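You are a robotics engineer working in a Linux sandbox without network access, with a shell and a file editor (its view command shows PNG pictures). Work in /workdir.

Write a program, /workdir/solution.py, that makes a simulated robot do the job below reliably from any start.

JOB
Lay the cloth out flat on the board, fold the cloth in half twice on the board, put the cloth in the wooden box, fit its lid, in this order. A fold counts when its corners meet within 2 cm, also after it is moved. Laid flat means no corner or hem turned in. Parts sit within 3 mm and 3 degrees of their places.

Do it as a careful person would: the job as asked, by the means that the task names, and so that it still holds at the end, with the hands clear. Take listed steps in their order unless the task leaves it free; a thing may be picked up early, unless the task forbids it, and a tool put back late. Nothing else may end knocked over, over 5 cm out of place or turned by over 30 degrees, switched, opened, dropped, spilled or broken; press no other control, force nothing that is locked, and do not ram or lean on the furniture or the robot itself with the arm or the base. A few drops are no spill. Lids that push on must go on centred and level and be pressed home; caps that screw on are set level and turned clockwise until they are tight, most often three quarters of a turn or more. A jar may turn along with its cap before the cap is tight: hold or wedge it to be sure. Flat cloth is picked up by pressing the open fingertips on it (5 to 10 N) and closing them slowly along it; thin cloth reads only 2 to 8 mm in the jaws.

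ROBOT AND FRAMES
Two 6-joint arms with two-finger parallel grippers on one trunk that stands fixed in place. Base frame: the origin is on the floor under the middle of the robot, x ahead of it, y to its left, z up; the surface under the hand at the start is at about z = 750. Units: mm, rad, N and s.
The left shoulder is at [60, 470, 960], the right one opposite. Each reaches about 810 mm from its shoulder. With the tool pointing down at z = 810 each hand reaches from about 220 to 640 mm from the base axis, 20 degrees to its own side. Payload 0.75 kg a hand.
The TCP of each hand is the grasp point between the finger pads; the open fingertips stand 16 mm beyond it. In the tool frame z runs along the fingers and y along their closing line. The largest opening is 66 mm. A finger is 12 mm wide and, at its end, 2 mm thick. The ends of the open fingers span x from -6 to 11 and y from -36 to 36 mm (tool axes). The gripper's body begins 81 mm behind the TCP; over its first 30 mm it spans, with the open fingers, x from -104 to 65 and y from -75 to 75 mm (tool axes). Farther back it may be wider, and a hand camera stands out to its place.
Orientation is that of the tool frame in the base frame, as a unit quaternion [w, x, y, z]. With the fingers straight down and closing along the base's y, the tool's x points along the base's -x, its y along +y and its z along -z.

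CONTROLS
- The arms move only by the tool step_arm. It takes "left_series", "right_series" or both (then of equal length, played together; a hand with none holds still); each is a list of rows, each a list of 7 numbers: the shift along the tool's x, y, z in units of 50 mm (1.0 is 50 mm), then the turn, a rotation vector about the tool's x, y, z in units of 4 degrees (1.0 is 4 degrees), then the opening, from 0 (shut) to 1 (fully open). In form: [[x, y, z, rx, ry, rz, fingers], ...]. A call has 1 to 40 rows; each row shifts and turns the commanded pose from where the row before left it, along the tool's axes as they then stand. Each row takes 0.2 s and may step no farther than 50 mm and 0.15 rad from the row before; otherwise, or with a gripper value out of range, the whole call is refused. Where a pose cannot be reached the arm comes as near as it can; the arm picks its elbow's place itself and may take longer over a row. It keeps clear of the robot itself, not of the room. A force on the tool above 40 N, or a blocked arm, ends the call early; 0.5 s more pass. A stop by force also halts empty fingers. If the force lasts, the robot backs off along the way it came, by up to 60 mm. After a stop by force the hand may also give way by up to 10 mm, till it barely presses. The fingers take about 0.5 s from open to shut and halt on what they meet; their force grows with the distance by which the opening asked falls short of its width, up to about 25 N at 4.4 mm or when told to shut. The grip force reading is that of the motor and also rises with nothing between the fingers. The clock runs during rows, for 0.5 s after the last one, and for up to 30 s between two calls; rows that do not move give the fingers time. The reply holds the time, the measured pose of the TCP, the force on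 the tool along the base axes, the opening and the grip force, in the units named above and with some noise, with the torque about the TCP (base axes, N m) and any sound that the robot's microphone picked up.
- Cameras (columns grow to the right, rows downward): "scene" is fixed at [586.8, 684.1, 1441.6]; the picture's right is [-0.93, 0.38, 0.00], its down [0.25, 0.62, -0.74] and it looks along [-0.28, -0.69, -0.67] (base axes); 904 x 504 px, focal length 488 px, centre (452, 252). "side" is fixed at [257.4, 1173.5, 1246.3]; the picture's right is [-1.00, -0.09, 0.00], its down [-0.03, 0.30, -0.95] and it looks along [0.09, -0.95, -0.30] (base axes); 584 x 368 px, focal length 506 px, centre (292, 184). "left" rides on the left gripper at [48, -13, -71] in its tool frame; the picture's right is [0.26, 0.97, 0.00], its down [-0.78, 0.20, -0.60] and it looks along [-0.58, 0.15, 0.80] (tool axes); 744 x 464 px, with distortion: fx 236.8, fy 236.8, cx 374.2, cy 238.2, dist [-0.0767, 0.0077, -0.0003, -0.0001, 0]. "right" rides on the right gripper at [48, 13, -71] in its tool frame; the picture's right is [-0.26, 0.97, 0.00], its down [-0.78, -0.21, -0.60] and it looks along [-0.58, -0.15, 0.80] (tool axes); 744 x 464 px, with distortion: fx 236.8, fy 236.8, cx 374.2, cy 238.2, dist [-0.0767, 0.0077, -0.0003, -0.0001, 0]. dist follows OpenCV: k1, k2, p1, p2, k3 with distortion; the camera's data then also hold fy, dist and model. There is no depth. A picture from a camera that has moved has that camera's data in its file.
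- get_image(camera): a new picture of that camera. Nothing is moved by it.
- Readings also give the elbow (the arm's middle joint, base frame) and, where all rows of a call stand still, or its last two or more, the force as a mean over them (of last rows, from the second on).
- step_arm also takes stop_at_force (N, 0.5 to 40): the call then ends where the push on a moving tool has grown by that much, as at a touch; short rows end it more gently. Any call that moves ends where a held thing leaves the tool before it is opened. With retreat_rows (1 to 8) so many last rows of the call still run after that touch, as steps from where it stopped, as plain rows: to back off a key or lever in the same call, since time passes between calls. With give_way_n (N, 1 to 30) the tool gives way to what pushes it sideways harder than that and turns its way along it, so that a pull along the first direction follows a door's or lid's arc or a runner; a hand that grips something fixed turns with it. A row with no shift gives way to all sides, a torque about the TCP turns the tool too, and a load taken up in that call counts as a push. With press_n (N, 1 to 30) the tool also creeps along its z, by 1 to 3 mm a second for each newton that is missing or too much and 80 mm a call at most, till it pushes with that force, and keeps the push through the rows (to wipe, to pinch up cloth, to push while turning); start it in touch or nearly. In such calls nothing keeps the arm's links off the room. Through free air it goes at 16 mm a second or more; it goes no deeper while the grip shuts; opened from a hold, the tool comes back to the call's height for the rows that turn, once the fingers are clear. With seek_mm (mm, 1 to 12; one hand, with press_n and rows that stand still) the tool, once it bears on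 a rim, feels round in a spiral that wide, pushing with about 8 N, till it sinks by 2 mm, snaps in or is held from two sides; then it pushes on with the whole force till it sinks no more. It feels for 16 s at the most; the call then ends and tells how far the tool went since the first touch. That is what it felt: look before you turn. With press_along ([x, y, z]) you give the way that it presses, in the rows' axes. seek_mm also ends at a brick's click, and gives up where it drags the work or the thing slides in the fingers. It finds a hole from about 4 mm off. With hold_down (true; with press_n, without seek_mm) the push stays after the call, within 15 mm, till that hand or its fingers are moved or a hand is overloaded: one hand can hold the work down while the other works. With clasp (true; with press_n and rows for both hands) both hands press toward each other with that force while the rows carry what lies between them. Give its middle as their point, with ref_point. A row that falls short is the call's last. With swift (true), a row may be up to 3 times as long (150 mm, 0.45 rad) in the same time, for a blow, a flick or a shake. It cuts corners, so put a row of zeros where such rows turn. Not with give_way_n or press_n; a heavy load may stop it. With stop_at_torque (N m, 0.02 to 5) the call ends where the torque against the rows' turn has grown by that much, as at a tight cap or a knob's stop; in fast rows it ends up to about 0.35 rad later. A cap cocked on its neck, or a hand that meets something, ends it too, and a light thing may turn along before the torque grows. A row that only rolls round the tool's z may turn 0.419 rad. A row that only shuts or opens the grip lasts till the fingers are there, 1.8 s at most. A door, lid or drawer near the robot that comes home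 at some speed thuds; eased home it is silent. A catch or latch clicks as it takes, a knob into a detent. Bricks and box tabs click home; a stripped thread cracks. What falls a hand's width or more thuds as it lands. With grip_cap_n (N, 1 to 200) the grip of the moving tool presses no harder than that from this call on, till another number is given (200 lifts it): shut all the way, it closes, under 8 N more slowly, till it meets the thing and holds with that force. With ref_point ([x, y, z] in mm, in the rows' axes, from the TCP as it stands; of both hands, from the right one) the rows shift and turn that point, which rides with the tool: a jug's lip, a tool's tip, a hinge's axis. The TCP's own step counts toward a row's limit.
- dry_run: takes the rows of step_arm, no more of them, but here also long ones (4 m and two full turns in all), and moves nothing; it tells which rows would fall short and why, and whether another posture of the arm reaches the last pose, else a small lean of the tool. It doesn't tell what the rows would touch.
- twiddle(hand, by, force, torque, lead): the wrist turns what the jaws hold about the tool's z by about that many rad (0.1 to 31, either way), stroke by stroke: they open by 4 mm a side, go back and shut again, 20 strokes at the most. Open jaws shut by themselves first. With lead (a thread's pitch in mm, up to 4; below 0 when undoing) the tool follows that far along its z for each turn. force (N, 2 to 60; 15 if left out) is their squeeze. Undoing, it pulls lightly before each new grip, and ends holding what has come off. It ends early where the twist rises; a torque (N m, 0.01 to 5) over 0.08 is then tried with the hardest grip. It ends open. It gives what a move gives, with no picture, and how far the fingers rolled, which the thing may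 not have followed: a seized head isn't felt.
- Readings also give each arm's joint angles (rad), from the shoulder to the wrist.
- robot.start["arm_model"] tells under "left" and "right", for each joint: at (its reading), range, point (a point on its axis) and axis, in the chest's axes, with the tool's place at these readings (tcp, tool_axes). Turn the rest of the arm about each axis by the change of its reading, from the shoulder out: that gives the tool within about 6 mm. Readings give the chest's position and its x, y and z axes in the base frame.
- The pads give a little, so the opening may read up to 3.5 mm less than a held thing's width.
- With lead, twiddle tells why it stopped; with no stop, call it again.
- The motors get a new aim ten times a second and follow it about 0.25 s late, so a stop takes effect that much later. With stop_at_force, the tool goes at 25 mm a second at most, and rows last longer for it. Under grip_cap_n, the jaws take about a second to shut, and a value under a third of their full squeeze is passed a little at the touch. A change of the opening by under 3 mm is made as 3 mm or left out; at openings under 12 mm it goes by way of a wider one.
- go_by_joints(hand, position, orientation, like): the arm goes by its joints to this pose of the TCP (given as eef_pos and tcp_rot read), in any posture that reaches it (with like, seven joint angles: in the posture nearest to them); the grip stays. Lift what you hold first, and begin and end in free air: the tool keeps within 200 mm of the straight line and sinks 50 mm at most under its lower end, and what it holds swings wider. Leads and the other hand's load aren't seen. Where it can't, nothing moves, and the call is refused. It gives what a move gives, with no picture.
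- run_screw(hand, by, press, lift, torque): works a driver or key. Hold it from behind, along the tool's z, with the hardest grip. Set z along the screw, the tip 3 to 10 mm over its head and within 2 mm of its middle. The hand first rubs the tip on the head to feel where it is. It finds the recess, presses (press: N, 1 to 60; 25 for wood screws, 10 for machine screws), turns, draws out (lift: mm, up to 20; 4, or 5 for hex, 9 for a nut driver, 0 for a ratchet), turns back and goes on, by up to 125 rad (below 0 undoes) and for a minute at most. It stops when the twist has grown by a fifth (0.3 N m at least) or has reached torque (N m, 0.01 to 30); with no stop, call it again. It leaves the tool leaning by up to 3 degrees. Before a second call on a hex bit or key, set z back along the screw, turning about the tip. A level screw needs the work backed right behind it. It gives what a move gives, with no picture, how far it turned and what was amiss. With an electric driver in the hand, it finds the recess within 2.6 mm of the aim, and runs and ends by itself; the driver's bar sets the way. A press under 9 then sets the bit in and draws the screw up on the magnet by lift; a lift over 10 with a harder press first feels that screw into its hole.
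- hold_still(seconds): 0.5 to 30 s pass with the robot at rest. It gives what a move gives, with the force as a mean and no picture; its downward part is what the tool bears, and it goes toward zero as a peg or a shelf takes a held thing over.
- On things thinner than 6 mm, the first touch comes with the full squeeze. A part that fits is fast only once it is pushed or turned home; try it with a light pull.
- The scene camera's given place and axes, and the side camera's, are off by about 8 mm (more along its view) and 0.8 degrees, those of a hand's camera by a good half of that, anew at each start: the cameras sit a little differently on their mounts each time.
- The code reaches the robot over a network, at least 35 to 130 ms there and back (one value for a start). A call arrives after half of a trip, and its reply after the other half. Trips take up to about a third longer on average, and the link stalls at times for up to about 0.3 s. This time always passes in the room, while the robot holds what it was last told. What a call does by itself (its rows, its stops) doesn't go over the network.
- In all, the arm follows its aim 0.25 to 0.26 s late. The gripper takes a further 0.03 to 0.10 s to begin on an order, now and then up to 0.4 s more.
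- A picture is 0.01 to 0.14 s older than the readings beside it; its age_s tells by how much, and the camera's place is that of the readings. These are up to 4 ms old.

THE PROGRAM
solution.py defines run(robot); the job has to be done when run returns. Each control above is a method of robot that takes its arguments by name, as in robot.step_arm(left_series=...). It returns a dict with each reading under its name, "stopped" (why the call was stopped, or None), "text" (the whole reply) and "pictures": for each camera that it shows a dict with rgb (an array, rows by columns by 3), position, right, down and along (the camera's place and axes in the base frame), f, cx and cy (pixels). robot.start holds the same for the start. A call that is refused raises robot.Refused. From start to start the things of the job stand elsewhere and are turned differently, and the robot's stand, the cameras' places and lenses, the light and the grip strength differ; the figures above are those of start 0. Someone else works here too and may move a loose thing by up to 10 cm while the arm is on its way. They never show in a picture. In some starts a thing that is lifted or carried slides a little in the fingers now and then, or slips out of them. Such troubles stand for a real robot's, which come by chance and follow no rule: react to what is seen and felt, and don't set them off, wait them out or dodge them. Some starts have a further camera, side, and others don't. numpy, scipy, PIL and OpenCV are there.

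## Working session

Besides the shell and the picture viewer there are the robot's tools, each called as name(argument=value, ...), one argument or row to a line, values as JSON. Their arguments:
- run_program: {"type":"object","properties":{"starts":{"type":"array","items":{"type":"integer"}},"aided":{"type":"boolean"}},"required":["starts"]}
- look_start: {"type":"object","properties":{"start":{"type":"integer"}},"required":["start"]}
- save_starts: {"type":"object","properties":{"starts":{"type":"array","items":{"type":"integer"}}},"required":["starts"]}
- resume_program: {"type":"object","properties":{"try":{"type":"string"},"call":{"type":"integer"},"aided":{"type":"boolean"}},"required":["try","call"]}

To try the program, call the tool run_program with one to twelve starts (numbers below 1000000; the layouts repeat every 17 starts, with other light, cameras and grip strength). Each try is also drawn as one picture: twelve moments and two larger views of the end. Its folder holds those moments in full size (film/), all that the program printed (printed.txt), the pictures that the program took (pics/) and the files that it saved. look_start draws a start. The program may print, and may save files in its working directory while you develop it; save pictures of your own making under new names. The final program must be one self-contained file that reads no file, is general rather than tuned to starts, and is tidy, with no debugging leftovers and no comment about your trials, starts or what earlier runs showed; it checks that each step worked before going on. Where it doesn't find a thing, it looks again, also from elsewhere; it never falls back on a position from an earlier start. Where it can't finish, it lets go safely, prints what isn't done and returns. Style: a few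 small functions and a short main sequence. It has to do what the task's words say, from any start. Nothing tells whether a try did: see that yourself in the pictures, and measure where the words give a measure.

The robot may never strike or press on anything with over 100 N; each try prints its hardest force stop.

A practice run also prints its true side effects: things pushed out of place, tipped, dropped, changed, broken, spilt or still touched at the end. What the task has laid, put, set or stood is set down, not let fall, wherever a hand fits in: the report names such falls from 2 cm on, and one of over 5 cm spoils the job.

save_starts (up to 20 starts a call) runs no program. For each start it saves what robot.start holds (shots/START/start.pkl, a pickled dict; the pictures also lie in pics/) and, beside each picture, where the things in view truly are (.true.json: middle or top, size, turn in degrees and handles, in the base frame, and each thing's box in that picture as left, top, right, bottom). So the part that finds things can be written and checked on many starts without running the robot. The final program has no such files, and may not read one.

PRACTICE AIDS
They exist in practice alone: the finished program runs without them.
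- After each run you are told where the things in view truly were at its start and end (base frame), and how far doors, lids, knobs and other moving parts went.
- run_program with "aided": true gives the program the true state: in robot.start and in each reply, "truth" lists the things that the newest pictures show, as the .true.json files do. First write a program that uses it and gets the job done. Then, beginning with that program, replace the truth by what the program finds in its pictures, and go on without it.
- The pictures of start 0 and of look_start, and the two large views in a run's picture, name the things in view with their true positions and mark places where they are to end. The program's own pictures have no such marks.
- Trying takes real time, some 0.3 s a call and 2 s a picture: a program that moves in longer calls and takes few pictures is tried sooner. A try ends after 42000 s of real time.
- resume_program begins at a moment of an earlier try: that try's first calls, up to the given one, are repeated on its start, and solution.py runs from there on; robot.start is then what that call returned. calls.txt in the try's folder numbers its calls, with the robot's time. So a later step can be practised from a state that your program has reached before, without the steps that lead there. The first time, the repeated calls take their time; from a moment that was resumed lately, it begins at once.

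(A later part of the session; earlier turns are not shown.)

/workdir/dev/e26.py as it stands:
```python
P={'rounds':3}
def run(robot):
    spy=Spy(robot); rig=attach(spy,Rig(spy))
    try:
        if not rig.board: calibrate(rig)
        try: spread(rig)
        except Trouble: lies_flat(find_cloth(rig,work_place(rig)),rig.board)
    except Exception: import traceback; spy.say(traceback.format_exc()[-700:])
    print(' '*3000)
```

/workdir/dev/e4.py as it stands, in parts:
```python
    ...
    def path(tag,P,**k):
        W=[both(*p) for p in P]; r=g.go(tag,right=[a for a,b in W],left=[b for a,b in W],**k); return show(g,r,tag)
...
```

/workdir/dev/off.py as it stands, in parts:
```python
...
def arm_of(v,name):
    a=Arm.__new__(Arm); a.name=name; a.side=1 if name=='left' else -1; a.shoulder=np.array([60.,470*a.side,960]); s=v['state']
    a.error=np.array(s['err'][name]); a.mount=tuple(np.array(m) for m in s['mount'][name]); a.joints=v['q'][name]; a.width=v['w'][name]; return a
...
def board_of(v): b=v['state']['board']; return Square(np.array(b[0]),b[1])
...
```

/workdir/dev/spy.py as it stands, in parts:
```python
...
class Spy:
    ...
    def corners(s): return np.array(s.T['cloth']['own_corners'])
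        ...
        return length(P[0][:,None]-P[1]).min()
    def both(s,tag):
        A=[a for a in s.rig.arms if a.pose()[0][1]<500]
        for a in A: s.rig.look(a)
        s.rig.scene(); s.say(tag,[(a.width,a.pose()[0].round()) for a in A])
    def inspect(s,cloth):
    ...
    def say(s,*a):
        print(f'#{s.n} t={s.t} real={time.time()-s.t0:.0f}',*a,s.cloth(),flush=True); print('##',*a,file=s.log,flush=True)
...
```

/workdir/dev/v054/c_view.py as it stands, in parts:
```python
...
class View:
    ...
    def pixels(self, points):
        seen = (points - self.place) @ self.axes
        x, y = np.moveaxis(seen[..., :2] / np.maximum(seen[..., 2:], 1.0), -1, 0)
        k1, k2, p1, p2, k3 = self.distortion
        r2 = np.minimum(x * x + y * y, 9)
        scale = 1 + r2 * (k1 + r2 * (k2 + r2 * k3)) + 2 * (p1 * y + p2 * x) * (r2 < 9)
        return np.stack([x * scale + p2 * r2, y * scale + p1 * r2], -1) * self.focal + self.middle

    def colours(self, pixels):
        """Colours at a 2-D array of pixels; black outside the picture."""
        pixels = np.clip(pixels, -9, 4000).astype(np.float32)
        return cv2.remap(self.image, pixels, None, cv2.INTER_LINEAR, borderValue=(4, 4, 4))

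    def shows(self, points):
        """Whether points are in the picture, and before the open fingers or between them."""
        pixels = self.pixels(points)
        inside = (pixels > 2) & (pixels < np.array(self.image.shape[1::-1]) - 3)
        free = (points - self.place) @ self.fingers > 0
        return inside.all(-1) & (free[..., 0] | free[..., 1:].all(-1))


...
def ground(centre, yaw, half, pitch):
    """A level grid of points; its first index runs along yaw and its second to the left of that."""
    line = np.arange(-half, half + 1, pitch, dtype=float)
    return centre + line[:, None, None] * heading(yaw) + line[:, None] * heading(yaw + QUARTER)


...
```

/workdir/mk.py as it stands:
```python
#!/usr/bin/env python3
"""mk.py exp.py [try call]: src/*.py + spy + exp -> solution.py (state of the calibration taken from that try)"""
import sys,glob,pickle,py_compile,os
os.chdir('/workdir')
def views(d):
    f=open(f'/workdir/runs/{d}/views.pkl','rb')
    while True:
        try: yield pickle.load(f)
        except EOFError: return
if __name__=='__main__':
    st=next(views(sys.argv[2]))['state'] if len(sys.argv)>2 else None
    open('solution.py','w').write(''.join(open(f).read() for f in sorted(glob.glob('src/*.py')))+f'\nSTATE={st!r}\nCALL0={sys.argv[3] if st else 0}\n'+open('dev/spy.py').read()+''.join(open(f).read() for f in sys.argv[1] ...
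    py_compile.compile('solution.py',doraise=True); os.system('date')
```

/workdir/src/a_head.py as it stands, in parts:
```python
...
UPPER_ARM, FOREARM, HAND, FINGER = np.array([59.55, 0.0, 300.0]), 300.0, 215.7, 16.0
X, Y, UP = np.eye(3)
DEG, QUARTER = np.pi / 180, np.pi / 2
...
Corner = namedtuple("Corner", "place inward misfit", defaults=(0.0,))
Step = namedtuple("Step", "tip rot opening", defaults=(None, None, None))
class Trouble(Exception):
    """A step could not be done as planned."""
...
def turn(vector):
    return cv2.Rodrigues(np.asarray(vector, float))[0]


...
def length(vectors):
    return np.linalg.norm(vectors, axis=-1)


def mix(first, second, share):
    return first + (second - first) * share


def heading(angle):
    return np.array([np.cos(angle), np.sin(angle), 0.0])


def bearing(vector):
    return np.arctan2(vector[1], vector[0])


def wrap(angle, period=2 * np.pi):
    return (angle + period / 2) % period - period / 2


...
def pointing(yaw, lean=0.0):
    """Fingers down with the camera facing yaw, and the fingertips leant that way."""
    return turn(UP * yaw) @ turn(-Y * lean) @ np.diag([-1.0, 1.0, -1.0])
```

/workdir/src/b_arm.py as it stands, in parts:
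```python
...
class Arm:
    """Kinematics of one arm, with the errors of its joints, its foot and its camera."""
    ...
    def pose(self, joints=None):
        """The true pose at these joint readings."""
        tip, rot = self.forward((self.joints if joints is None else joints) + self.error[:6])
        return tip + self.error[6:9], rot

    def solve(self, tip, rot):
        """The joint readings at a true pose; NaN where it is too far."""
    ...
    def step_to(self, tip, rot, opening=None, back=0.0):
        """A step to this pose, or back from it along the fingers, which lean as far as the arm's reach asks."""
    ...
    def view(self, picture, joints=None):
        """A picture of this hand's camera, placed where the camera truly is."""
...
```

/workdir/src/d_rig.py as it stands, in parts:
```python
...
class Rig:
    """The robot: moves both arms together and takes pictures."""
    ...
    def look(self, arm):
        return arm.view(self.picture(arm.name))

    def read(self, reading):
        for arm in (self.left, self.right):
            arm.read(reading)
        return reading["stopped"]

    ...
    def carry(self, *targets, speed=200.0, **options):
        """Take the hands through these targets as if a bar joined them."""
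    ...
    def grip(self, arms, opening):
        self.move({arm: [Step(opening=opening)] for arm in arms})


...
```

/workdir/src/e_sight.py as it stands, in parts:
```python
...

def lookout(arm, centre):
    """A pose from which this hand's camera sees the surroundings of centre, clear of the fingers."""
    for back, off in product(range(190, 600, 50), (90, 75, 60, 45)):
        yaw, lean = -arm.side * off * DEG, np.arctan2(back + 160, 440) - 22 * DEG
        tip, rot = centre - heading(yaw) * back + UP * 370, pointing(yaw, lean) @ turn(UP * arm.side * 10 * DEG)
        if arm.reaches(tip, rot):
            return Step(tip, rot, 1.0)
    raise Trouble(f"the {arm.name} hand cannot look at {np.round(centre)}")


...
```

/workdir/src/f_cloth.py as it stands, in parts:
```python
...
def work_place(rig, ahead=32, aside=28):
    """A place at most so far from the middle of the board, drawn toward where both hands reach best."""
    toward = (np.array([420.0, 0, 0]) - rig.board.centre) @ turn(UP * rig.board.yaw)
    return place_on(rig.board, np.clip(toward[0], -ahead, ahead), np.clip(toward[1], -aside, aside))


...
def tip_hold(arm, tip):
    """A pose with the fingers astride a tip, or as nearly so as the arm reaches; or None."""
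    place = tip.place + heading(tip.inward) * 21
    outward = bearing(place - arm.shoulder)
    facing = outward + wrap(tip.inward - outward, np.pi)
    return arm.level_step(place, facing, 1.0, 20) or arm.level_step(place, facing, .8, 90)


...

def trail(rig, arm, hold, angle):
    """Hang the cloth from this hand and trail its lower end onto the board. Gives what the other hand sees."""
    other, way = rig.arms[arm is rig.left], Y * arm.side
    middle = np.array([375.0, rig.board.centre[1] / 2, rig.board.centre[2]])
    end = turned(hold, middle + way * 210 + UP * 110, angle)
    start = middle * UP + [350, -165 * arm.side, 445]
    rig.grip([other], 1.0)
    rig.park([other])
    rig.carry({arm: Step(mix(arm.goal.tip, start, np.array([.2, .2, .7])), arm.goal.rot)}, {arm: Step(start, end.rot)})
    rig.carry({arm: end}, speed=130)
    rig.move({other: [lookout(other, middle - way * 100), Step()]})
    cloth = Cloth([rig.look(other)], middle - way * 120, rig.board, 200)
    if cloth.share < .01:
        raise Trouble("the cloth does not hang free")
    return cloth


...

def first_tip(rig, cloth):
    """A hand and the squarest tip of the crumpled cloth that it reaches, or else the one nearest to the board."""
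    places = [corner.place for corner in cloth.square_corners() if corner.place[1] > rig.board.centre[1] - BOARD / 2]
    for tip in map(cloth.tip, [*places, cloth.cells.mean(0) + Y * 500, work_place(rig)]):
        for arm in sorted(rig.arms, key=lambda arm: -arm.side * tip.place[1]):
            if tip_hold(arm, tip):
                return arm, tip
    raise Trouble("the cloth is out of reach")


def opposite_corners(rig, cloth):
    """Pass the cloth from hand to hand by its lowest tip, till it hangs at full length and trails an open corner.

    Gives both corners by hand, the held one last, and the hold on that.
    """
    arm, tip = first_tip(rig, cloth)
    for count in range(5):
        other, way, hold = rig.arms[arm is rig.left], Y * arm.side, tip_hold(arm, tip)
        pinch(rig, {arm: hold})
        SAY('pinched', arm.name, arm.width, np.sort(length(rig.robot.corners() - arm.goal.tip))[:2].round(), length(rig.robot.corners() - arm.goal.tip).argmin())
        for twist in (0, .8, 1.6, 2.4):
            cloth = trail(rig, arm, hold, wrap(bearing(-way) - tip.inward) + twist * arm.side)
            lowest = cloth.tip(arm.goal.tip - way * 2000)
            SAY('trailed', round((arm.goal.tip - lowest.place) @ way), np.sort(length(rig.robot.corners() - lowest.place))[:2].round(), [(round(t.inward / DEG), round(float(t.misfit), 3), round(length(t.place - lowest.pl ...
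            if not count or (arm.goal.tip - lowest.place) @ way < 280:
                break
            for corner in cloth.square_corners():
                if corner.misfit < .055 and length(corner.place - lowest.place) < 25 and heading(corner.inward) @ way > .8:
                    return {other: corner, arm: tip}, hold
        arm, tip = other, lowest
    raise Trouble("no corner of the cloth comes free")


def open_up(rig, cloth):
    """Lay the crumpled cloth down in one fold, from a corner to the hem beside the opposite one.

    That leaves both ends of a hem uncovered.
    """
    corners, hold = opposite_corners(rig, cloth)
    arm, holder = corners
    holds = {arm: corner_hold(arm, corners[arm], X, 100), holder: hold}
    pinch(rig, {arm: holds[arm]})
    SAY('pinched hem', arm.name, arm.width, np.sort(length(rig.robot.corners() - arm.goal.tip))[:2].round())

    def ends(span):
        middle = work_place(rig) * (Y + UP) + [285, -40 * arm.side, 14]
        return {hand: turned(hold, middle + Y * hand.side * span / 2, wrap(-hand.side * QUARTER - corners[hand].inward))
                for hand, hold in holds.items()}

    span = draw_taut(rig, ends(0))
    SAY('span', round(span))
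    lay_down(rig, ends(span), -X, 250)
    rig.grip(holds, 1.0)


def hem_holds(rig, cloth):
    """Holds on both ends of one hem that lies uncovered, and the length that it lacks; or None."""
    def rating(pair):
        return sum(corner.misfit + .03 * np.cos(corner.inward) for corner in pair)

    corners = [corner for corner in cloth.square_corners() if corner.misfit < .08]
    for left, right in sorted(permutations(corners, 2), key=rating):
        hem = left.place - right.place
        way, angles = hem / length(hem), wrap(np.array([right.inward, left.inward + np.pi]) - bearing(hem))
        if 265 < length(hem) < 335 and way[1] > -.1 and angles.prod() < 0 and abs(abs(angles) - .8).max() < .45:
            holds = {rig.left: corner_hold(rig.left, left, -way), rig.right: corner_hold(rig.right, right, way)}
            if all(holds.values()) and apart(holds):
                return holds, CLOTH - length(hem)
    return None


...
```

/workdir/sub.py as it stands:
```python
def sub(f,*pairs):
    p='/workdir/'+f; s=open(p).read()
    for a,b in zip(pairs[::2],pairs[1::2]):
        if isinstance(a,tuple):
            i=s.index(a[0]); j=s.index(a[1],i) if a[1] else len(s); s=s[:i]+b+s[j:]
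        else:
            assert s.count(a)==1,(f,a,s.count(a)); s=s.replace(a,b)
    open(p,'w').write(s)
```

View /workdir/tmp/a.png

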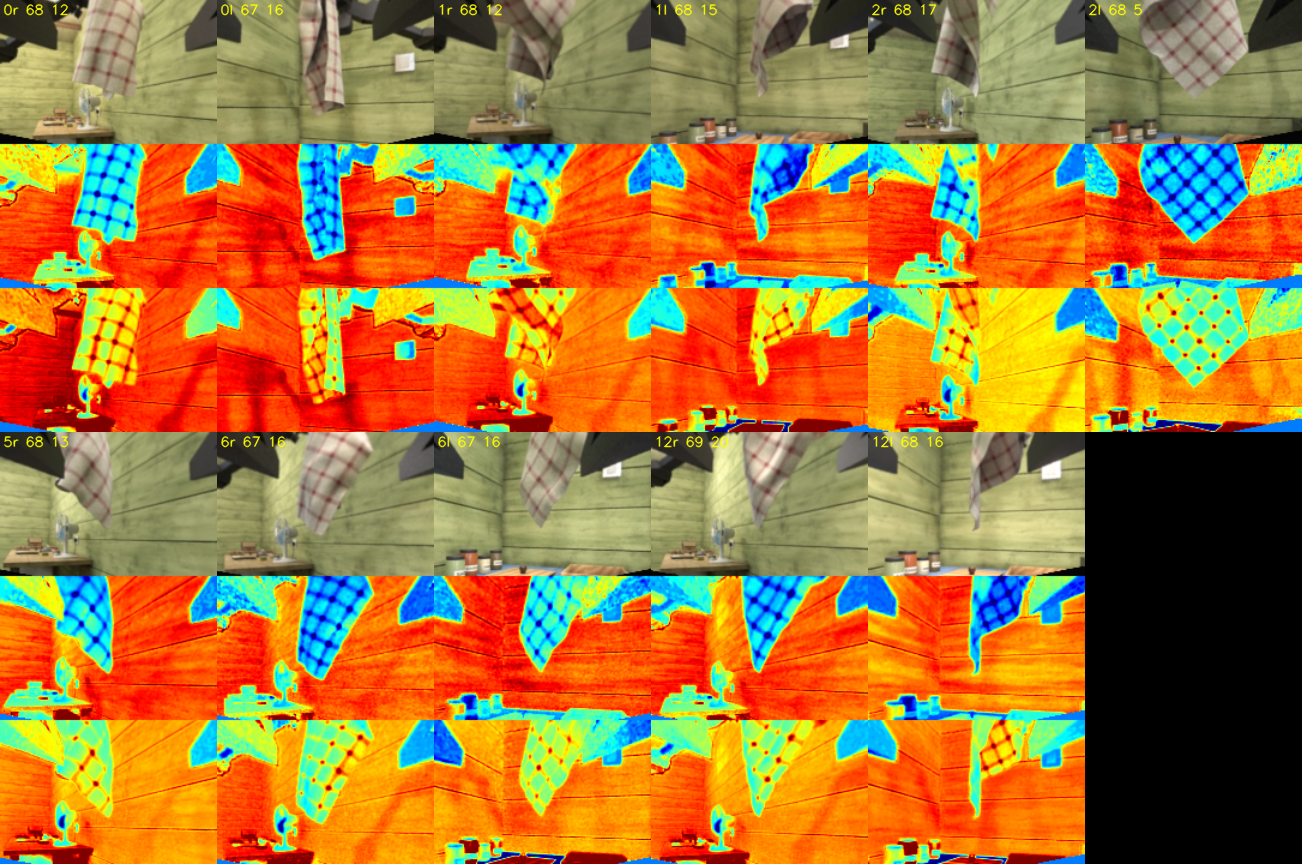

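```bash
cd /workdir && mkdir -p dev/v066 && cp src/*.py dev/v066/ && cat > /tmp/ed.py <<'E'
import sys; sys.path.insert(0,'/workdir')
from sub import sub
sub('src/e_sight.py','def lookout(arm, centre):','''class Hanging:
    """The lower end of the hanging cloth: the space that hides the green wall in all these level views."""

    def __init__(self, views, top):
        eye = np.mean([view.place[2] for view in views])
        points = np.array([ground(np.r_[top[:2], z], 0, 120, 3) for z in np.arange(eye + 8, top[2] - 120, 3)])
        flat = points.reshape(len(points), -1, 3)
        shown = np.array([view.shows(flat) for view in views])
        hidden = np.array([np.log(view.colours(view.pixels(flat))) @ (-1, 2, -1) < .27 for view in views])
        inside = ((hidden | ~shown).all(0) & shown[len(views) // 2]).reshape(points.shape[:3])
        parts = ndimage.label(inside, np.ones((3, 3, 3)))[0]
        self.cells = points[parts == np.bincount(parts.ravel(), minlength=2)[1:].argmax() + 1]
        if len(self.cells) < 100:
            raise Trouble("no cloth hangs from the hand")
        self.tip = self.cells[self.cells[:, 2] < self.cells[0, 2] + 5].mean(0)
        angles = np.array([bearing(self.tip - view.place) for view in views])
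        self.widths = np.array([np.ptp(self.section(33) @ heading(angle + QUARTER)) for angle in angles])
        self.yaw = min(product(np.arange(0, 180, 4) * DEG, (55, 70, 90)), key=lambda guess: length(
            np.hypot(np.sin(guess[0] - angles) * guess[1], 12) - self.widths))[0]

    def section(self, up):
        """The cells that lie this high above the tip."""
        off = abs(self.cells[:, 2] - self.tip[2] - up)
        return self.cells[off < off.min() + 4]


def watch(rig, arm, top, height):
    """Look at the end of the cloth that hangs from top, which is expected at this height."""
    for _ in range(3):
        views = []
        for angle, yaw in ((92, 92), (70, 80), (48, 82)):
            rot = sideways(arm, yaw, 102)
            eye = np.r_[top[:2], max(height - 35, 885)] - heading(-arm.side * angle * DEG) * 245
            rig.move({arm: [arm.step_to(eye - rot @ arm.mount[0], rot, 1.0), Step()]})
            views.append(rig.look(arm))
        end = Hanging(views, top)
        SAY('watch', end.tip - top, round(-arm.side * wrap(end.yaw + arm.side * QUARTER, np.pi) / DEG + 90), end.widths.round(), 'err', rig.robot.nearest(end.tip))
        if 14 < end.tip[2] - eye[2] < 75:
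            break
        height = end.tip[2]
    return end


def lookout(arm, centre):''')
sub('src/a_head.py','''    return turn(UP * yaw) @ turn(-Y * lean) @ np.diag([-1.0, 1.0, -1.0])
''','''    return turn(UP * yaw) @ turn(-Y * lean) @ np.diag([-1.0, 1.0, -1.0])


def sideways(arm, yaw, lean, roll=0):
    """Fingers turned toward the other arm, leant up from straight down and rolled, by these degrees."""
    return pointing(-arm.side * yaw * DEG, lean * DEG) @ turn(-UP * arm.side * roll * DEG)
''')
sub('src/f_cloth.py',('def trail(rig','def first_tip'),'''def hang(rig, holder, yaws):
    """Hold the cloth high over the table, with the hand facing these ways one after another."""
    top = np.array([420.0, 120.0 * holder.side, 1345.0])
    rig.move({holder: [holder.step_to(top, sideways(holder, yaw, 82)) for yaw in yaws] + [Step()] * 4})


def turn_edge_on(rig, holder, arm):
    """Turn the hanging cloth till a hem of its lowest corner faces the free hand. Gives that end."""
    facing, end = 45, watch(rig, arm, holder.goal.tip, 0)
    for _ in range(2):
        off = arm.side * end.yaw / DEG + 85
        yaw = 45 + np.clip(wrap(facing - 45 + off + 8, 180) - 8, -60, 60)
        if abs(yaw - facing) < 20:
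            break
        hang(rig, holder, np.linspace(facing, yaw, 7)[1:])
        SAY('turned', round(yaw))
        facing, end = yaw, watch(rig, arm, holder.goal.tip, end.tip[2])
    return end


def bite(rig, arm, end, up, beyond, roll, opening, force):
    """Close the fingers on both faces of a hanging corner, this far above its tip and beyond its middle."""
    rot = sideways(arm, 90 + np.clip(wrap(-arm.side * end.yaw / DEG - 90, 180), -15, 20), 88, roll)
    tip = end.tip + UP * up + rot[:, 2] * beyond
    tip += rot[:, 1] * np.clip((end.section(up).mean(0) - tip) @ rot[:, 1], -22, 22)
    rig.move({arm: [arm.step_to(tip, rot, 1.0, beyond + 130)]})
    rig.move({arm: [arm.step_to(tip, rot, 1.0, back) for back in (60, 0)] + [Step(opening=.3)]}, 120)
    rig.move({arm: [Step(opening=opening), Step(), Step()]}, grip_cap_n=force)
    rig.robot.both(('bit', arm.width, arm.squeeze, -rig.robot.nearest(arm.goal.tip) @ rot), [arm])


def comb(rig, arm, end):
    """Draw the lowest corner through the lightly shut fingers, which opens whatever is turned in."""
    bite(rig, arm, end, 48, 30, 0, .025, 2)
    tip, rot, _ = arm.goal
    lowest = max(tip[2] - 115, rig.board.centre[2] + 90)
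    rig.move({arm: [arm.step_to(np.r_[tip[:2], z], rot) for z in np.linspace(tip[2], lowest, 4)[1:]]}, 60)
    SAY('combed', arm.width, arm.squeeze, (arm.pose()[0] - tip).round())
    rig.move({arm: [Step(opening=1.0), arm.step_to(arm.goal.tip + UP * 40, rot, 1.0, 140)]})


def hand_over(rig, holder, arm):
    """Bring both hands to one height, and leave the cloth to the one that was lower."""
    span = min(length(holder.goal.tip - arm.goal.tip) - 50, 280)
    poses = {holder: ((70, 70), (90, 60)), arm: ((90, 88, 135), (90, 80, 60))}
    rig.move({hand: [hand.step_to(np.array([400, 0, 1090]) + turn(X * tilt * holder.side) @ Y * hand.side * span / 2,
                                  sideways(hand, *angles)) for tilt, angles in zip((.8, 0), poses[hand])]
              for hand in poses}, 150)
    rig.grip([holder], 1.0)
    rig.move({holder: [holder.step_to(holder.goal.tip, holder.goal.rot, 1.0, 70),
                       holder.step_to(np.array([380, holder.side * 130, 1000.0]), sideways(holder, 92, 80))],
              arm: [arm.step_to(np.array([400, arm.side * 140, 1160.0]), sideways(arm, 80, 75))]}, 150)
    hang(rig, arm, [45])


''',('def opposite_corners','def hem_holds'),'''def open_up(rig, holder, tip):
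    """Hang the cloth by a tip, comb out two opposite corners and lay it down in one slant fold.

    The fold runs from one of them to the hem beside the other, and so leaves both ends of a hem uncovered.
    """
    arm = rig.arms[holder is rig.left]
    pinch(rig, {holder: tip_hold(holder, tip)})
    SAY('pinched', holder.name, holder.width, rig.robot.nearest(holder.goal.tip))
    rig.carry({holder: Step(mix(holder.goal.tip, work_place(rig), .3) + UP * 280, holder.goal.rot)})
    hang(rig, holder, [45])
    for count in range(5):
        end = turn_edge_on(rig, holder, arm)
        comb(rig, arm, end)
        end = watch(rig, arm, holder.goal.tip, end.tip[2] - 15)
        if count and length(end.tip - holder.goal.tip) > 370:
            break
        bite(rig, arm, end, 24, 12, 180, 0.0, 10)
        if arm.holding:
            hand_over(rig, holder, arm)
            holder, arm = arm, holder
    bite(rig, arm, end, 72, -33, 180, 0.0, 10)
    if not arm.holding:
        raise Trouble("the fingers missed the hem")
    span = length(holder.goal.tip - arm.goal.tip)

    def ends(middle, span):
        return {hand: Step(middle + Y * hand.side * span / 2, sideways(hand, -90, 0)) for hand in rig.arms}

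    rig.move({hand: [hand.step_to(*step)] for hand, step in ends(np.array([420, 0, 1070.0]), span - 60).items()}, 150)
    lay_down(rig, ends(work_place(rig) * (Y + UP) + [285, -36 * arm.side, 20], span), -X, 250)
    rig.grip(rig.arms, 1.0)


''','open_up(rig, cloth)\n','open_up(rig, *first_tip(rig, cloth))\n')
sub('dev/spy.py','''    def both(s,tag):
        A=[a for a in s.rig.arms if a.pose()[0][1]<500]
        for a in A: s.rig.look(a)
''','''    def nearest(s,p):
        c=s.corners()+s.rig.board.centre-s.T['board']['top']; return (p-c[length(c-p).argmin()]).round()
    def both(s,tag,only=None):
        A=only or [a for a in s.rig.arms if a.pose()[0][1]<500]
        for a in A: s.rig.look(a)
        if only: return s.say(*tag)
''')
E
python3 /tmp/ed.py && sed -i "s/P={'rounds':3}/P={'rounds':2}/" dev/e26.py && ./mk.py dev/e26.py && cat > tmp/x3.py <<'E'
"""kinematic dry run of open_up with a fake robot"""
exec(open('/workdir/dev/off.py').read())
v=next(mk.views('067_start12'))
class R: 
    def __getattr__(s,n): return lambda *a,**k: np.zeros(3)
rig=Rig.__new__(Rig); rig.robot=R(); rig.board=board_of(v); rig.arms=rig.left,rig.right=[arm_of(v,n) for n in('left','right')]
for a in rig.arms: a.goal=Step(a.shoulder+[300,60*a.side,70],pointing(0)); a.opening=1; a.width=2; a.squeeze=5; a.joints=a.solve(*a.goal[:2])
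def move(paths,*a,**k):
    for steps in zip_longest(*paths.values(),fillvalue=Step()):
        if all(s.tip is None for s in steps):
            for arm,s in zip(paths,steps):
                if s.opening is not None: arm.opening=s.opening
            continue
        Q={a:(a.joints,a.joints) for a in rig.arms}
        for arm,s in zip(paths,steps):
            if s.opening is not None: arm.opening=s.opening
            if s.tip is not None: Q[arm]=(arm.joints,arm.solve(*s[:2])); arm.joints=Q[arm][1]; arm.goal=s
        gap=[];sp=[];low=[]
        for t in np.linspace(0,1,12):
            P=[];T=[]
            for a in rig.arms:
                q=mix(*Q[a],t); tp,Ro=a.pose(q); w=tp-Ro[:,2]*HAND; e=a.shoulder+turn(UP*q[0])@turn(Y*q[1])@UPPER_ARM
                P.append(np.vstack([tp+Arm.BODY@Ro.T,np.linspace(tp,w,6),np.linspace(w,e,8)])); T.append(tp)
            gap.append(length(P[0][:,None]-P[1]).min()); sp.append(length(T[0]-T[1])); low.append(np.vstack(P)[:,2].min())
        print(sys._getframe(1).f_code.co_name,*[f"{a.name[0]} {a.goal.tip.round()} {(a.joints/DEG).round().astype(int)}" for a in paths],f'gap {min(gap):.0f} span {min(sp):.0f}-{max(sp):.0f} low {min(low):.0f}')
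rig.move=move; rig.look=lambda a:None; SAY=lambda *a:None
def pinch(rig,holds):
    for a,h in holds.items(): a.goal=h; a.joints=a.solve(*h[:2]); a.opening=0
class Hanging:
    n=0
    def __init__(s,views,top):
        Hanging.n+=1; s.tip=top+[20,np.sign(top[1])*50,-410]; s.yaw={1:.5,2:1.6,3:1.7,4:.5}.get(Hanging.n,1.6); s.widths=np.zeros(3)
    def section(s,u): return s.tip[None]+UP*u
lay_down=lambda *a:None
open_up(rig,rig.left,Corner(np.array([500,300,745.]),3))
E
python3 tmp/x3.py | awk '!s[$0]++' | tr -s ' ' | cut -c1-170
```

```text
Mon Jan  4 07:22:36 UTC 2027
carry l [476. 285. 792.] [-26 29 100 5 43 -17] gap 708 span 857-888 low 745
carry l [473. 268. 838.] [-28 24 96 5 51 -19] gap 677 span 828-857 low 792
carry l [470. 250. 885.] [-31 21 91 5 59 -21] gap 648 span 801-828 low 838
carry l [467. 232. 932.] [-33 20 85 5 68 -23] gap 622 span 776-801 low 885
carry l [464. 215. 979.] [-35 20 76 5 77 -25] gap 599 span 754-776 low 932
carry l [ 461. 197. 1025.] [-37 21 64 6 87 -26] gap 579 span 734-754 low 979
hang l [ 420. 120. 1345.] [-46 -9 77 1 27 2] gap 553 span 683-734 low 1025
watch r [439. -49. 951.] [ 27 43 96 122 83 -145] gap 393 span 423-725 low 866
watch r [362. -38. 951.] [ 38 34 119 144 82 -164] gap 393 span 421-429 low 866
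watch r [279. 11. 951.] [ 53 30 124 156 77 -168] gap 378 span 425-432 low 866
hang l [ 420. 120. 1345.] [-39 -8 76 -28 32 30] gap 378 span 429-432 low 869
hang l [ 420. 120. 1345.] [-32 -6 73 -47 41 47] gap 380 span 430-432 low 869
hang l [ 420. 120. 1345.] [-28 -1 68 -59 53 56] gap 383 span 431-432 low 869
hang l [ 420. 120. 1345.] [-24 5 61 -66 64 60] gap 386 span 432-432 low 869
hang l [ 420. 120. 1345.] [-22 12 51 -71 75 61] gap 390 span 432-433 low 869
hang l [ 420. 120. 1345.] [-21 23 34 -76 85 57] gap 393 span 432-434 low 869
watch r [439. -49. 966.] [ 27 41 96 122 82 -144] gap 389 span 400-432 low 869
watch r [362. -38. 966.] [ 38 31 120 144 80 -162] gap 404 span 407-415 low 881
watch r [279. 11. 966.] [ 53 30 124 157 79 -169] gap 393 span 412-418 low 881
bite r [444. 40. 988.] [ 35 39 82 113 60 -127] gap 301 span 367-418 low 881Traceback (most recent call last):
  File "/workdir/tmp/x3.py", line 35, in <module>
    open_up(rig,rig.left,Corner(np.array([500,300,745.]),3))
    ~~~~~~~^^^^^^^^^^^^^^^^^^^^^^^^^^^^^^^^^^^^^^^^^^^^^^^^^
  File "<string>", line 816, in open_up
  File "<string>", line 772, in comb
  File "<string>", line 765, in bite
  File "<string>", line 158, in step_to
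Trouble: the right hand does not reach [439. 200. 982.]
```

```bash
cd /workdir && python3 - <<'E'
from sub import sub
sub('src/e_sight.py','((92, 92), (70, 80), (48, 82))','((94, 94), (72, 82), (50, 86))','sideways(arm, yaw, 102)','sideways(arm, yaw, 102, 8)')
sub('src/f_cloth.py','[420.0, 120.0 * holder.side, 1345.0]','[395.0, 85.0 * holder.side, 1345.0]','sideways(holder, yaw, 82)','sideways(holder, yaw, 84)','- 8, -60, 60)','- 8, -54, 58)','180), -15, 20)','180), -13, 20)')
E
python3 tmp/x3.py 2>&1 | awk '!s[$0]++' | tr -s ' ' | cut -c1-170 | tail -n +7
```

```text
hang l [ 395. 85. 1345.] [-54 -8 78 19 25 -14] gap 532 span 667-734 low 1025
watch r [426. -82. 949.] [ 23 42 101 118 88 -139] gap 390 span 425-692 low 861
watch r [349. -75. 949.] [ 34 32 126 138 87 -157] gap 389 span 423-431 low 861
watch r [262. -28. 949.] [ 49 30 130 149 87 -162] gap 378 span 427-433 low 861
hang l [ 395. 85. 1345.] [-47 -8 78 -16 25 19] gap 378 span 429-433 low 861
hang l [ 395. 85. 1345.] [-41 -6 76 -42 33 42] gap 385 span 430-433 low 861
hang l [ 395. 85. 1345.] [-35 -3 72 -57 45 55] gap 391 span 431-433 low 861
hang l [ 395. 85. 1345.] [-31 2 65 -65 56 61] gap 394 span 432-433 low 861
hang l [ 395. 85. 1345.] [-28 9 57 -71 68 63] gap 398 span 433-433 low 861
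hang l [ 395. 85. 1345.] [-26 18 44 -75 78 61] gap 402 span 433-434 low 861
watch r [426. -82. 964.] [ 23 39 102 118 87 -137] gap 395 span 404-433 low 861
watch r [349. -75. 964.] [ 34 29 126 138 85 -155] gap 406 span 409-417 low 876
watch r [262. -28. 964.] [ 49 27 131 149 85 -160] gap 394 span 413-419 low 876
bite r [419. 5. 988.] [ 34 33 94 115 63 -133] gap 301 span 367-419 low 876
bite r [416. 105. 984.] [ 43 43 75 116 52 -126] gap 256 span 361-367 low 919
bite r [414. 165. 982.] [ 47 52 58 113 46 -118] gap 224 span 362-372 low 917
comb r [414. 165. 944.] [ 47 56 58 116 47 -123] gap 224 span 372-410 low 879
comb r [414. 165. 905.] [ 47 61 57 119 48 -127] gap 258 span 410-447 low 840
comb r [414. 165. 867.] [ 47 66 54 121 50 -131] gap 294 span 447-485 low 802
comb r [418. 25. 912.] [ 36 44 91 120 65 -141] gap 330 span 438-485 low 802
watch r [426. -82. 949.] [ 23 42 101 118 88 -139] gap 358 span 431-438 low 847
watch r [349. -75. 949.] [ 34 32 126 138 87 -157] gap 417 span 423-431 low 861
watch r [262. -28. 949.] [ 49 30 130 149 87 -162] gap 406 span 427-433 low 861
bite r [432. 6. 964.] [ 31 40 86 108 68 50] gap 339 span 389-433 low 856
bite r [421. 87. 961.] [ 40 47 72 111 60 56] gap 308 span 385-391 low 860
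bite r [413. 147. 959.] [ 45 55 57 109 54 62] gap 280 span 385-392 low 858
hand_over l [ 400. 98. 1190.] [-36 -7 96 -55 38 65] r [400. -98. 990.] [ 23 22 114 111 72 -4] gap 258 span 277-392 low 858
hand_over l [ 400. 140. 1090.] [-24 2 99 -59 62 89] r [ 400. -140. 1090.] [ 17 6 109 93 69 -54] gap 229 span 249-280 low 902
hand_over l [ 400. 201. 1125.] [-15 -2 97 -57 73 89] r [ 400. -140. 1160.] [ 20 -5 104 82 57 -93] gap 277 span 280-342 low 1027
hand_over l [ 380. 130. 1000.] [-23 13 119 -93 66 132] r [ 400. -140. 1160.] [ 20 -5 104 82 57 -93] gap 302 span 307-342 low 949
hang r [ 395. -85. 1345.] [ 50 -9 79 -10 26 13] gap 286 span 298-407 low 949
watch l [426. 83. 948.] [ -26 41 104 -111 85 140] gap 350 span 406-432 low 860
watch l [349. 76. 948.] [ -37 32 127 -132 84 158] gap 390 span 424-432 low 860
watch l [262. 28. 948.] [ -53 30 132 -144 84 163] gap 379 span 428-434 low 860
hang r [ 395. -85. 1345.] [ 56 -7 77 -38 33 39] gap 372 span 430-434 low 860
hang r [ 395. -85. 1345.] [ 61 -4 74 -53 43 52] gap 362 span 432-434 low 860
hang r [ 395. -85. 1345.] [ 65 0 68 -62 55 59] gap 352 span 433-434 low 860
hang r [ 395. -85. 1345.] [ 68 6 61 -68 66 62] gap 343 span 434-434 low 860
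hang r [ 395. -85. 1345.] [ 70 14 50 -72 77 61] gap 333 span 434-435 low 860
hang r [ 395. -85. 1345.] [ 71 25 32 -77 86 57] gap 325 span 434-436 low 860
watch l [426. 83. 963.] [ -26 39 104 -111 85 138] gap 319 span 404-434 low 860
watch l [349. 76. 963.] [ -37 29 128 -132 83 156] gap 336 span 410-418 low 875
watch l [262. 28. 963.] [ -53 27 132 -144 82 162] gap 314 span 414-420 low 875
bite l [411. -5. 988.] [ -39 30 101 -113 57 138] gap 248 span 367-420 low 875
bite l [ 414. -105. 984.] [ -48 41 80 -115 47 132] gap 215 span 361-367 low 919
bite l [ 416. -165. 982.] [ -52 50 63 -112 40 124] gap 214 span 362-372 low 917
comb l [ 416. -165. 944.] [ -52 54 64 -116 42 130] gap 216 span 372-410 low 879
comb l [ 416. -165. 905.] [ -52 58 63 -119 43 134] gap 252 span 410-447 low 840
comb l [ 416. -165. 867.] [ -52 63 61 -121 45 138] gap 288 span 447-485 low 802
comb l [412. -25. 912.] [ -41 41 97 -119 60 147] gap 302 span 438-485 low 802
watch l [426. 83. 948.] [ -26 41 104 -111 85 140] gap 302 span 431-438 low 847
watch l [349. 76. 948.] [ -37 32 127 -132 84 158] gap 349 span 424-432 low 860
watch l [262. 28. 948.] [ -53 30 132 -144 84 163] gap 325 span 428-434 low 860
bite l [ 411. -5. 1012.] [ -39 27 100 -111 56 -46] gap 253 span 343-434 low 860
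bite l [ 412. -42. 1010.] [ -42 31 93 -113 52 -47] gap 239 span 338-343 low 910
bite l [ 414. -102. 1008.] [ -47 38 80 -113 46 -51] gap 226 span 337-338 low 908
open_up l [ 420. 139. 1070.] [ -44 31 40 3 107 -132] r [ 420. -139. 1070.] [ 41 31 38 4 109 132] gap 62 span 186-338 low 908
```

```bash
cd /workdir && python3 - <<'E'
from sub import sub
sub('src/f_cloth.py',('def hand_over','    rig.grip([holder], 1.0)'),'''def bring_level(rig, postures):
    """Bring the upper and the lower hand to one height, each by way of two sideways postures."""
    upper, lower = postures
    spoke = Y * min(length(upper.goal.tip - lower.goal.tip) - 40, 300) / 2
    rig.move({arm: [arm.step_to(np.array([400, 0, 1080]) + turn(X * tilt * upper.side) @ spoke * arm.side,
                                sideways(arm, *angles)) for tilt, angles in zip((.7, 0), postures[arm])]
              for arm in postures}, 150)


def hand_over(rig, holder, arm):
    """Leave the cloth to the lower hand, which hangs it up again."""
    bring_level(rig, {holder: ((70, 70), (90, 60)), arm: ((90, 88, 135), (90, 80, 60))})
''',('    span = length(holder.goal.tip - arm.goal.tip)\n','    rig.grip(rig.arms, 1.0)\n\n\ndef hem_holds'),'''    span, middle = length(holder.goal.tip - arm.goal.tip), work_place(rig) * (Y + UP) + [285, -36 * arm.side, 20]
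    bring_level(rig, {holder: ((15, 55, 50), (-90, 0)), arm: ((85, 50, 180), (-90, 0))})
    rig.robot.both('level')
    lay_down(rig, {hand: Step(middle + Y * hand.side * span / 2, sideways(hand, -90, 0)) for hand in rig.arms}, -X, 250)
    rig.robot.both('laid')
''')
E
python3 tmp/x3.py 2>&1 | tr -s ' ' | cut -c1-170 | grep -E 'level|Error|Trouble'; ./mk.py dev/e26.py
```

```text
bring_level l [ 400. 115. 1177.] [-33 -8 101 -59 39 71] r [ 400. -115. 983.] [ 21 22 115 110 74 -6] gap 275 span 292-392 low 858
bring_level l [ 400. 150. 1080.] [-23 2 101 -60 62 92] r [ 400. -150. 1080.] [ 16 6 111 93 70 -56] gap 254 span 274-300 low 896
bring_level r [ 400. -114. 1176.] [ 59 -1 83 -39 60 105] l [400. 114. 984.] [-32 8 106 -54 45 -91] gap 193 span 271-338 low 908
bring_level r [ 400. -149. 1080.] [ 41 25 47 4 107 132] l [ 400. 149. 1080.] [ -45 25 48 3 105 -133] gap 151 span 259-298 low 969
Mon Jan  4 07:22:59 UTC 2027
```

run_program(
  starts=[0,1,2,3,8,12],
  aided=true,
)

```text
start 0: the program ran to its end; ended at 405 s after 228 calls; force stops 1, the hardest at 42 N; side effects: none; picture: runs/068_start0/film.png
truly, at the start (base frame, mm): cloth middle [456.0, 279.0, 765.0], its own corners [[426.0, 346.0, 745.0], [372.0, 281.0, 751.0], [552.0, 269.0, 745.0], [464.0, 349.0, 746.0]], 23% lying open; board top [398.0, -69.0, 750.0], turned -91.0 degrees; cloth box top [301.0, -417.0, 750.0], turned -91.0 degrees; wooden lid middle [562.0, -417.0, 766.0], turned -73.0 degrees; wooden box middle [301.0, -417.0, 767.0], turned -91.0 degrees
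truly, at the end (base frame, mm): cloth middle [413.0, -10.0, 769.0], its own corners [[462.0, -18.0, 811.0], [453.0, -33.0, 762.0], [419.0, 8.0, 751.0], [340.0, 55.0, 752.0]], 18% lying open; board top [398.0, -69.0, 750.0], turned -91.0 degrees; cloth box top [301.0, -417.0, 750.0], turned -91.0 degrees; wooden lid middle [562.0, -417.0, 766.0], turned -73.0 degrees; wooden box middle [301.0, -417.0, 767.0], turned -91.0 degrees

start 1: the program ran to its end; ended at 336 s after 174 calls; force stops 0; side effects: none; picture: runs/068_start1/film.png
truly, at the start (base frame, mm): cloth middle [465.0, 190.0, 755.0], its own corners [[426.0, 253.0, 739.0], [370.0, 185.0, 748.0], [577.0, 173.0, 739.0], [466.0, 266.0, 740.0]], 26% lying open; board top [434.0, -149.0, 744.0], turned -91.0 degrees; cloth box top [337.0, -497.0, 744.0], turned -91.0 degrees; wooden lid middle [604.0, -496.0, 760.0], turned 99.0 degrees; wooden box middle [337.0, -497.0, 760.0], turned -91.0 degrees
truly, at the end (base frame, mm): cloth middle [461.0, 78.0, 759.0], its own corners [[391.0, 129.0, 739.0], [392.0, 88.0, 744.0], [502.0, 16.0, 745.0], [474.0, 56.0, 747.0]], 24% lying open; board top [434.0, -149.0, 744.0], turned -91.0 degrees; cloth box top [337.0, -497.0, 744.0], turned -91.0 degrees; wooden lid middle [604.0, -496.0, 760.0], turned 99.0 degrees; wooden box middle [337.0, -497.0, 760.0], turned -91.0 degrees

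start 2: the program ran to its end; ended at 297 s after 145 calls; force stops 0; side effects: none; picture: runs/068_start2/film.png
truly, at the start (base frame, mm): cloth middle [427.0, 351.0, 755.0], its own corners [[405.0, 417.0, 734.0], [342.0, 364.0, 741.0], [535.0, 308.0, 734.0], [442.0, 409.0, 734.0]], 22% lying open; board top [421.0, -32.0, 739.0], turned -91.0 degrees; cloth box top [324.0, -381.0, 739.0], turned -91.0 degrees; wooden lid middle [600.0, -383.0, 755.0], turned -117.0 degrees; wooden box middle [324.0, -381.0, 755.0], turned -91.0 degrees
truly, at the end (base frame, mm): cloth middle [441.0, -17.0, 760.0], its own corners [[432.0, -26.0, 760.0], [390.0, 15.0, 740.0], [437.0, 18.0, 741.0], [413.0, 25.0, 740.0]], 19% lying open; board top [421.0, -32.0, 739.0], turned -91.0 degrees; cloth box top [324.0, -381.0, 739.0], turned -91.0 degrees; wooden lid middle [600.0, -383.0, 755.0], turned -117.0 degrees; wooden box middle [324.0, -381.0, 755.0], turned -91.0 degrees

start 3: the program ran to its end; ended at 559 s after 347 calls; force stops 1, the hardest at 46 N; side effects: none; picture: runs/068_start3/film.png
truly, at the start (base frame, mm): cloth middle [487.0, 199.0, 766.0], its own corners [[453.0, 255.0, 745.0], [396.0, 208.0, 755.0], [607.0, 171.0, 745.0], [484.0, 267.0, 747.0]], 25% lying open; board top [454.0, -141.0, 750.0], turned -91.0 degrees; cloth box top [360.0, -490.0, 750.0], turned -91.0 degrees; wooden lid middle [607.0, -522.0, 766.0], turned 91.0 degrees; wooden box middle [360.0, -490.0, 767.0], turned -91.0 degrees
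truly, at the end (base frame, mm): cloth middle [412.0, -92.0, 769.0], its own corners [[457.0, -150.0, 777.0], [469.0, -142.0, 751.0], [388.0, -82.0, 751.0], [471.0, -145.0, 752.0]], 20% lying open; board top [454.0, -141.0, 750.0], turned -91.0 degrees; cloth box top [360.0, -490.0, 750.0], turned -91.0 degrees; wooden lid middle [607.0, -522.0, 766.0], turned 91.0 degrees; wooden box middle [360.0, -490.0, 767.0], turned -91.0 degrees

start 8: the program ran to its end; ended at 581 s after 322 calls; force stops 2, the hardest at 41 N; side effects: none; picture: runs/068_start8/film.png
truly, at the start (base frame, mm): cloth middle [284.0, 316.0, 748.0], its own corners [[249.0, 375.0, 731.0], [190.0, 322.0, 741.0], [388.0, 297.0, 731.0], [300.0, 395.0, 731.0]], 23% lying open; board top [380.0, -14.0, 736.0], turned -86.0 degrees; cloth box top [314.0, -369.0, 736.0], turned -86.0 degrees; wooden lid middle [559.0, -381.0, 752.0], turned 7.0 degrees; wooden box middle [314.0, -369.0, 753.0], turned -86.0 degrees
truly, at the end (base frame, mm): cloth middle [417.0, 1.0, 763.0], its own corners [[397.0, -30.0, 798.0], [439.0, -2.0, 737.0], [373.0, -34.0, 737.0], [409.0, 21.0, 743.0]], 14% lying open; board top [380.0, -14.0, 736.0], turned -86.0 degrees; cloth box top [314.0, -369.0, 736.0], turned -86.0 degrees; wooden lid middle [559.0, -381.0, 752.0], turned 7.0 degrees; wooden box middle [314.0, -369.0, 753.0], turned -86.0 degrees

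start 12: the program ran to its end; ended at 579 s after 321 calls; force stops 1, the hardest at 40 N; side effects: none; picture: runs/068_start12/film.png
truly, at the start (base frame, mm): cloth middle [323.0, 285.0, 763.0], its own corners [[262.0, 338.0, 743.0], [244.0, 256.0, 755.0], [429.0, 312.0, 743.0], [314.0, 359.0, 743.0]], 22% lying open; board top [395.0, -81.0, 748.0], turned -85.0 degrees; cloth box top [337.0, -438.0, 748.0], turned -85.0 degrees; wooden lid middle [592.0, -428.0, 764.0], turned 179.0 degrees; wooden box middle [337.0, -438.0, 765.0], turned -85.0 degrees
truly, at the end (base frame, mm): cloth middle [414.0, -54.0, 768.0], its own corners [[395.0, -30.0, 774.0], [319.0, -55.0, 750.0], [418.0, -51.0, 749.0], [409.0, 14.0, 749.0]], 20% lying open; board top [395.0, -81.0, 748.0], turned -85.0 degrees; cloth box top [337.0, -438.0, 748.0], turned -85.0 degrees; wooden lid middle [592.0, -428.0, 764.0], turned 179.0 degrees; wooden box middle [337.0, -438.0, 765.0], turned -85.0 degrees
```

```bash
cd /workdir; for s in 0 1 2; do echo == $s; cut -d'[' -f1-9 runs/068_start$s/printed.txt | sed -E 's/ t=[0-9.]+ real=[0-9]+//; s/\[\[.*//; s/\.[0-9]* / /g; s/\.[0-9]*\]/]/g' | tr -s ' ' | head -24| cut -c1-110; done
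```

```text
== 0
#21 flat? 0 [210 73 198 120] 22 441 [0.013, 0.065, 0.066, 0.072, 0] 
#26 pinched left 3 [ 12 -2 -14] 
#35 watch [ -38 -114 -406] 0 [170 97 88] err [ -55 -118 -17] 
#36 turned -9 
#42 watch [ -55 -115 -389] 176 [168 104 127] err [ -66 -131 -4] 
#43 turned 80 
#49 watch [ 2 -23 -374] 176 [156 95 85] err [-11 -14 13] 
#53 bit 2 0 [-43 38 -24] 
#55 combed 2 0 [ 0 0 -115] 
#62 watch [ -0 -20 -375] 176 [155 94 85] err [-11 -13 13] 
#66 bit 2 10 [-35 16 7] 
#77 watch [ -54 118 -417] 156 [110 77 153] err [-11 115 -12] 
#78 turned -9 
#84 watch [ -49 118 -408] 60 [99 47 82] err [-30 70 -5] 
#85 turned 16 
#91 watch [ -43 22 -408] 160 [ 96 67 114] err [-3 6 -0] 
#95 bit 2 8 [ 50 -5 -32] 
#99 combed 2 9 [ 1 1 -117] 
#106 watch [ -84 95 -249] 88 [17 16 19] err [-128 -49 336] 
#112 TROUBLE [66.0, 0] 
no cloth hangs from the hand
#116 flat? 0 [212 8 215 58] 16 119 [0.068, 0.093, 0.114, 0] 
#122 pinched right 8 [-11 65 0] 
#131 watch [ -73 115 -307] 60 [47 30 24] err [-131 103 -91] 
== 1
#21 flat? 0 [191 122 212 132] 31 436 [0.011, 0.059, 0.09, 0.097, 0] 
#27 pinched left 1 [ 25 -19 1] 
#36 watch [ -47 -119 -420] 0 [205 102 120] err [ -8 -70 -119] 
#37 turned -9 
#43 watch [ -54 -118 -411] 172 [177 93 142] err [ -73 -56 -112] 
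#44 turned 84 
#50 watch [ -0 -47 -399] 176 [195 110 90] err [-30 -64 -1] 
#54 bit 1 0 [ 43 -59 21] 
#56 combed 1 0 [ 0 0 -113] 
#63 watch [ -10 -64 -400] 176 [206 113 96] err [-39 -81 -1] 
#67 bit 0 14 [-19 51 51] 
#74 watch [ -37 -115 -409] 176 [228 125 117] err [ -66 -132 -10] 
#75 turned -9 
#81 watch [ -51 -119 -402] 168 [179 86 159] err [ -64 -54 -104] 
#82 turned 88 
#88 watch [ 29 1 -399] 172 [153 89 83] err [ -2 -12 -0] 
#92 bit 1 0 [ 49 -24 -7] 
#94 combed 1 0 [ -2 0 -114] 
#101 watch [ 0 -46 -400] 172 [198 114 94] err [-30 -61 -0] 
#105 bit 0 0 [-69 43 82] 
#105 TROUBLE [1.6, 0] 
the fingers missed the hem
#112 flat? 0 [199 92 189 108] 19 208 [0.047, 0.047, 0.062, 0.064, 0] 
#117 pinched left 3 [10 23 2] 
== 2
#21 flat? 0 [173 74 155 22] 17 472 [0.056, 0] 
#26 pinched left 8 [-3 11 -0] 
#35 watch [ -75 -117 -401] 76 [67 33 68] err [-143 -108 -160] 
#39 bit 2 0 [-120 -99 103 ] 
#41 combed 2 0 [ -1 0 -115] 
#48 watch [ -78 -116 -392] 76 [68 39 67] err [-146 -107 -150] 
#52 bit 0 15 [134 113 121] 
#59 watch [ -80 -117 -399] 76 [71 41 65] err [-148 -108 -159] 
#63 bit 1 0 [-117 -100 103] 
#65 combed 1 0 [ 1 1 -114] 
#72 watch [ -79 -116 -389] 152 [33 36 47] err [-147 -108 -149] 
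#76 bit 0 0 [ 80 151 78] 
#76 TROUBLE [4.9, 0] 
the fingers missed the hem
#83 flat? 0 [121 128 126 132] 10 133 [0.021, 0.026, 0.04, 0] 
#88 pinched left 3 [ 12 -15 -9] 
#97 watch [ -78 -116 -401] 76 [72 36 67] err [-100 -102 -141] 
#101 bit 1 0 [-100 -55 88] 
#103 combed 1 0 [ -0 -0 -114] 
#110 watch [ -83 -116 -393] 156 [33 39 47] err [-105 -104 -131] 
#114 bit 0 4 [110 123 42] 
#121 watch [ -76 -117 -399] 104 [33 33 43] err [-101 -105 -139] 
#125 bit 1 0 [ -94 -101 43] 
#127 combed 1 0 [ -1 0 -114] 
```

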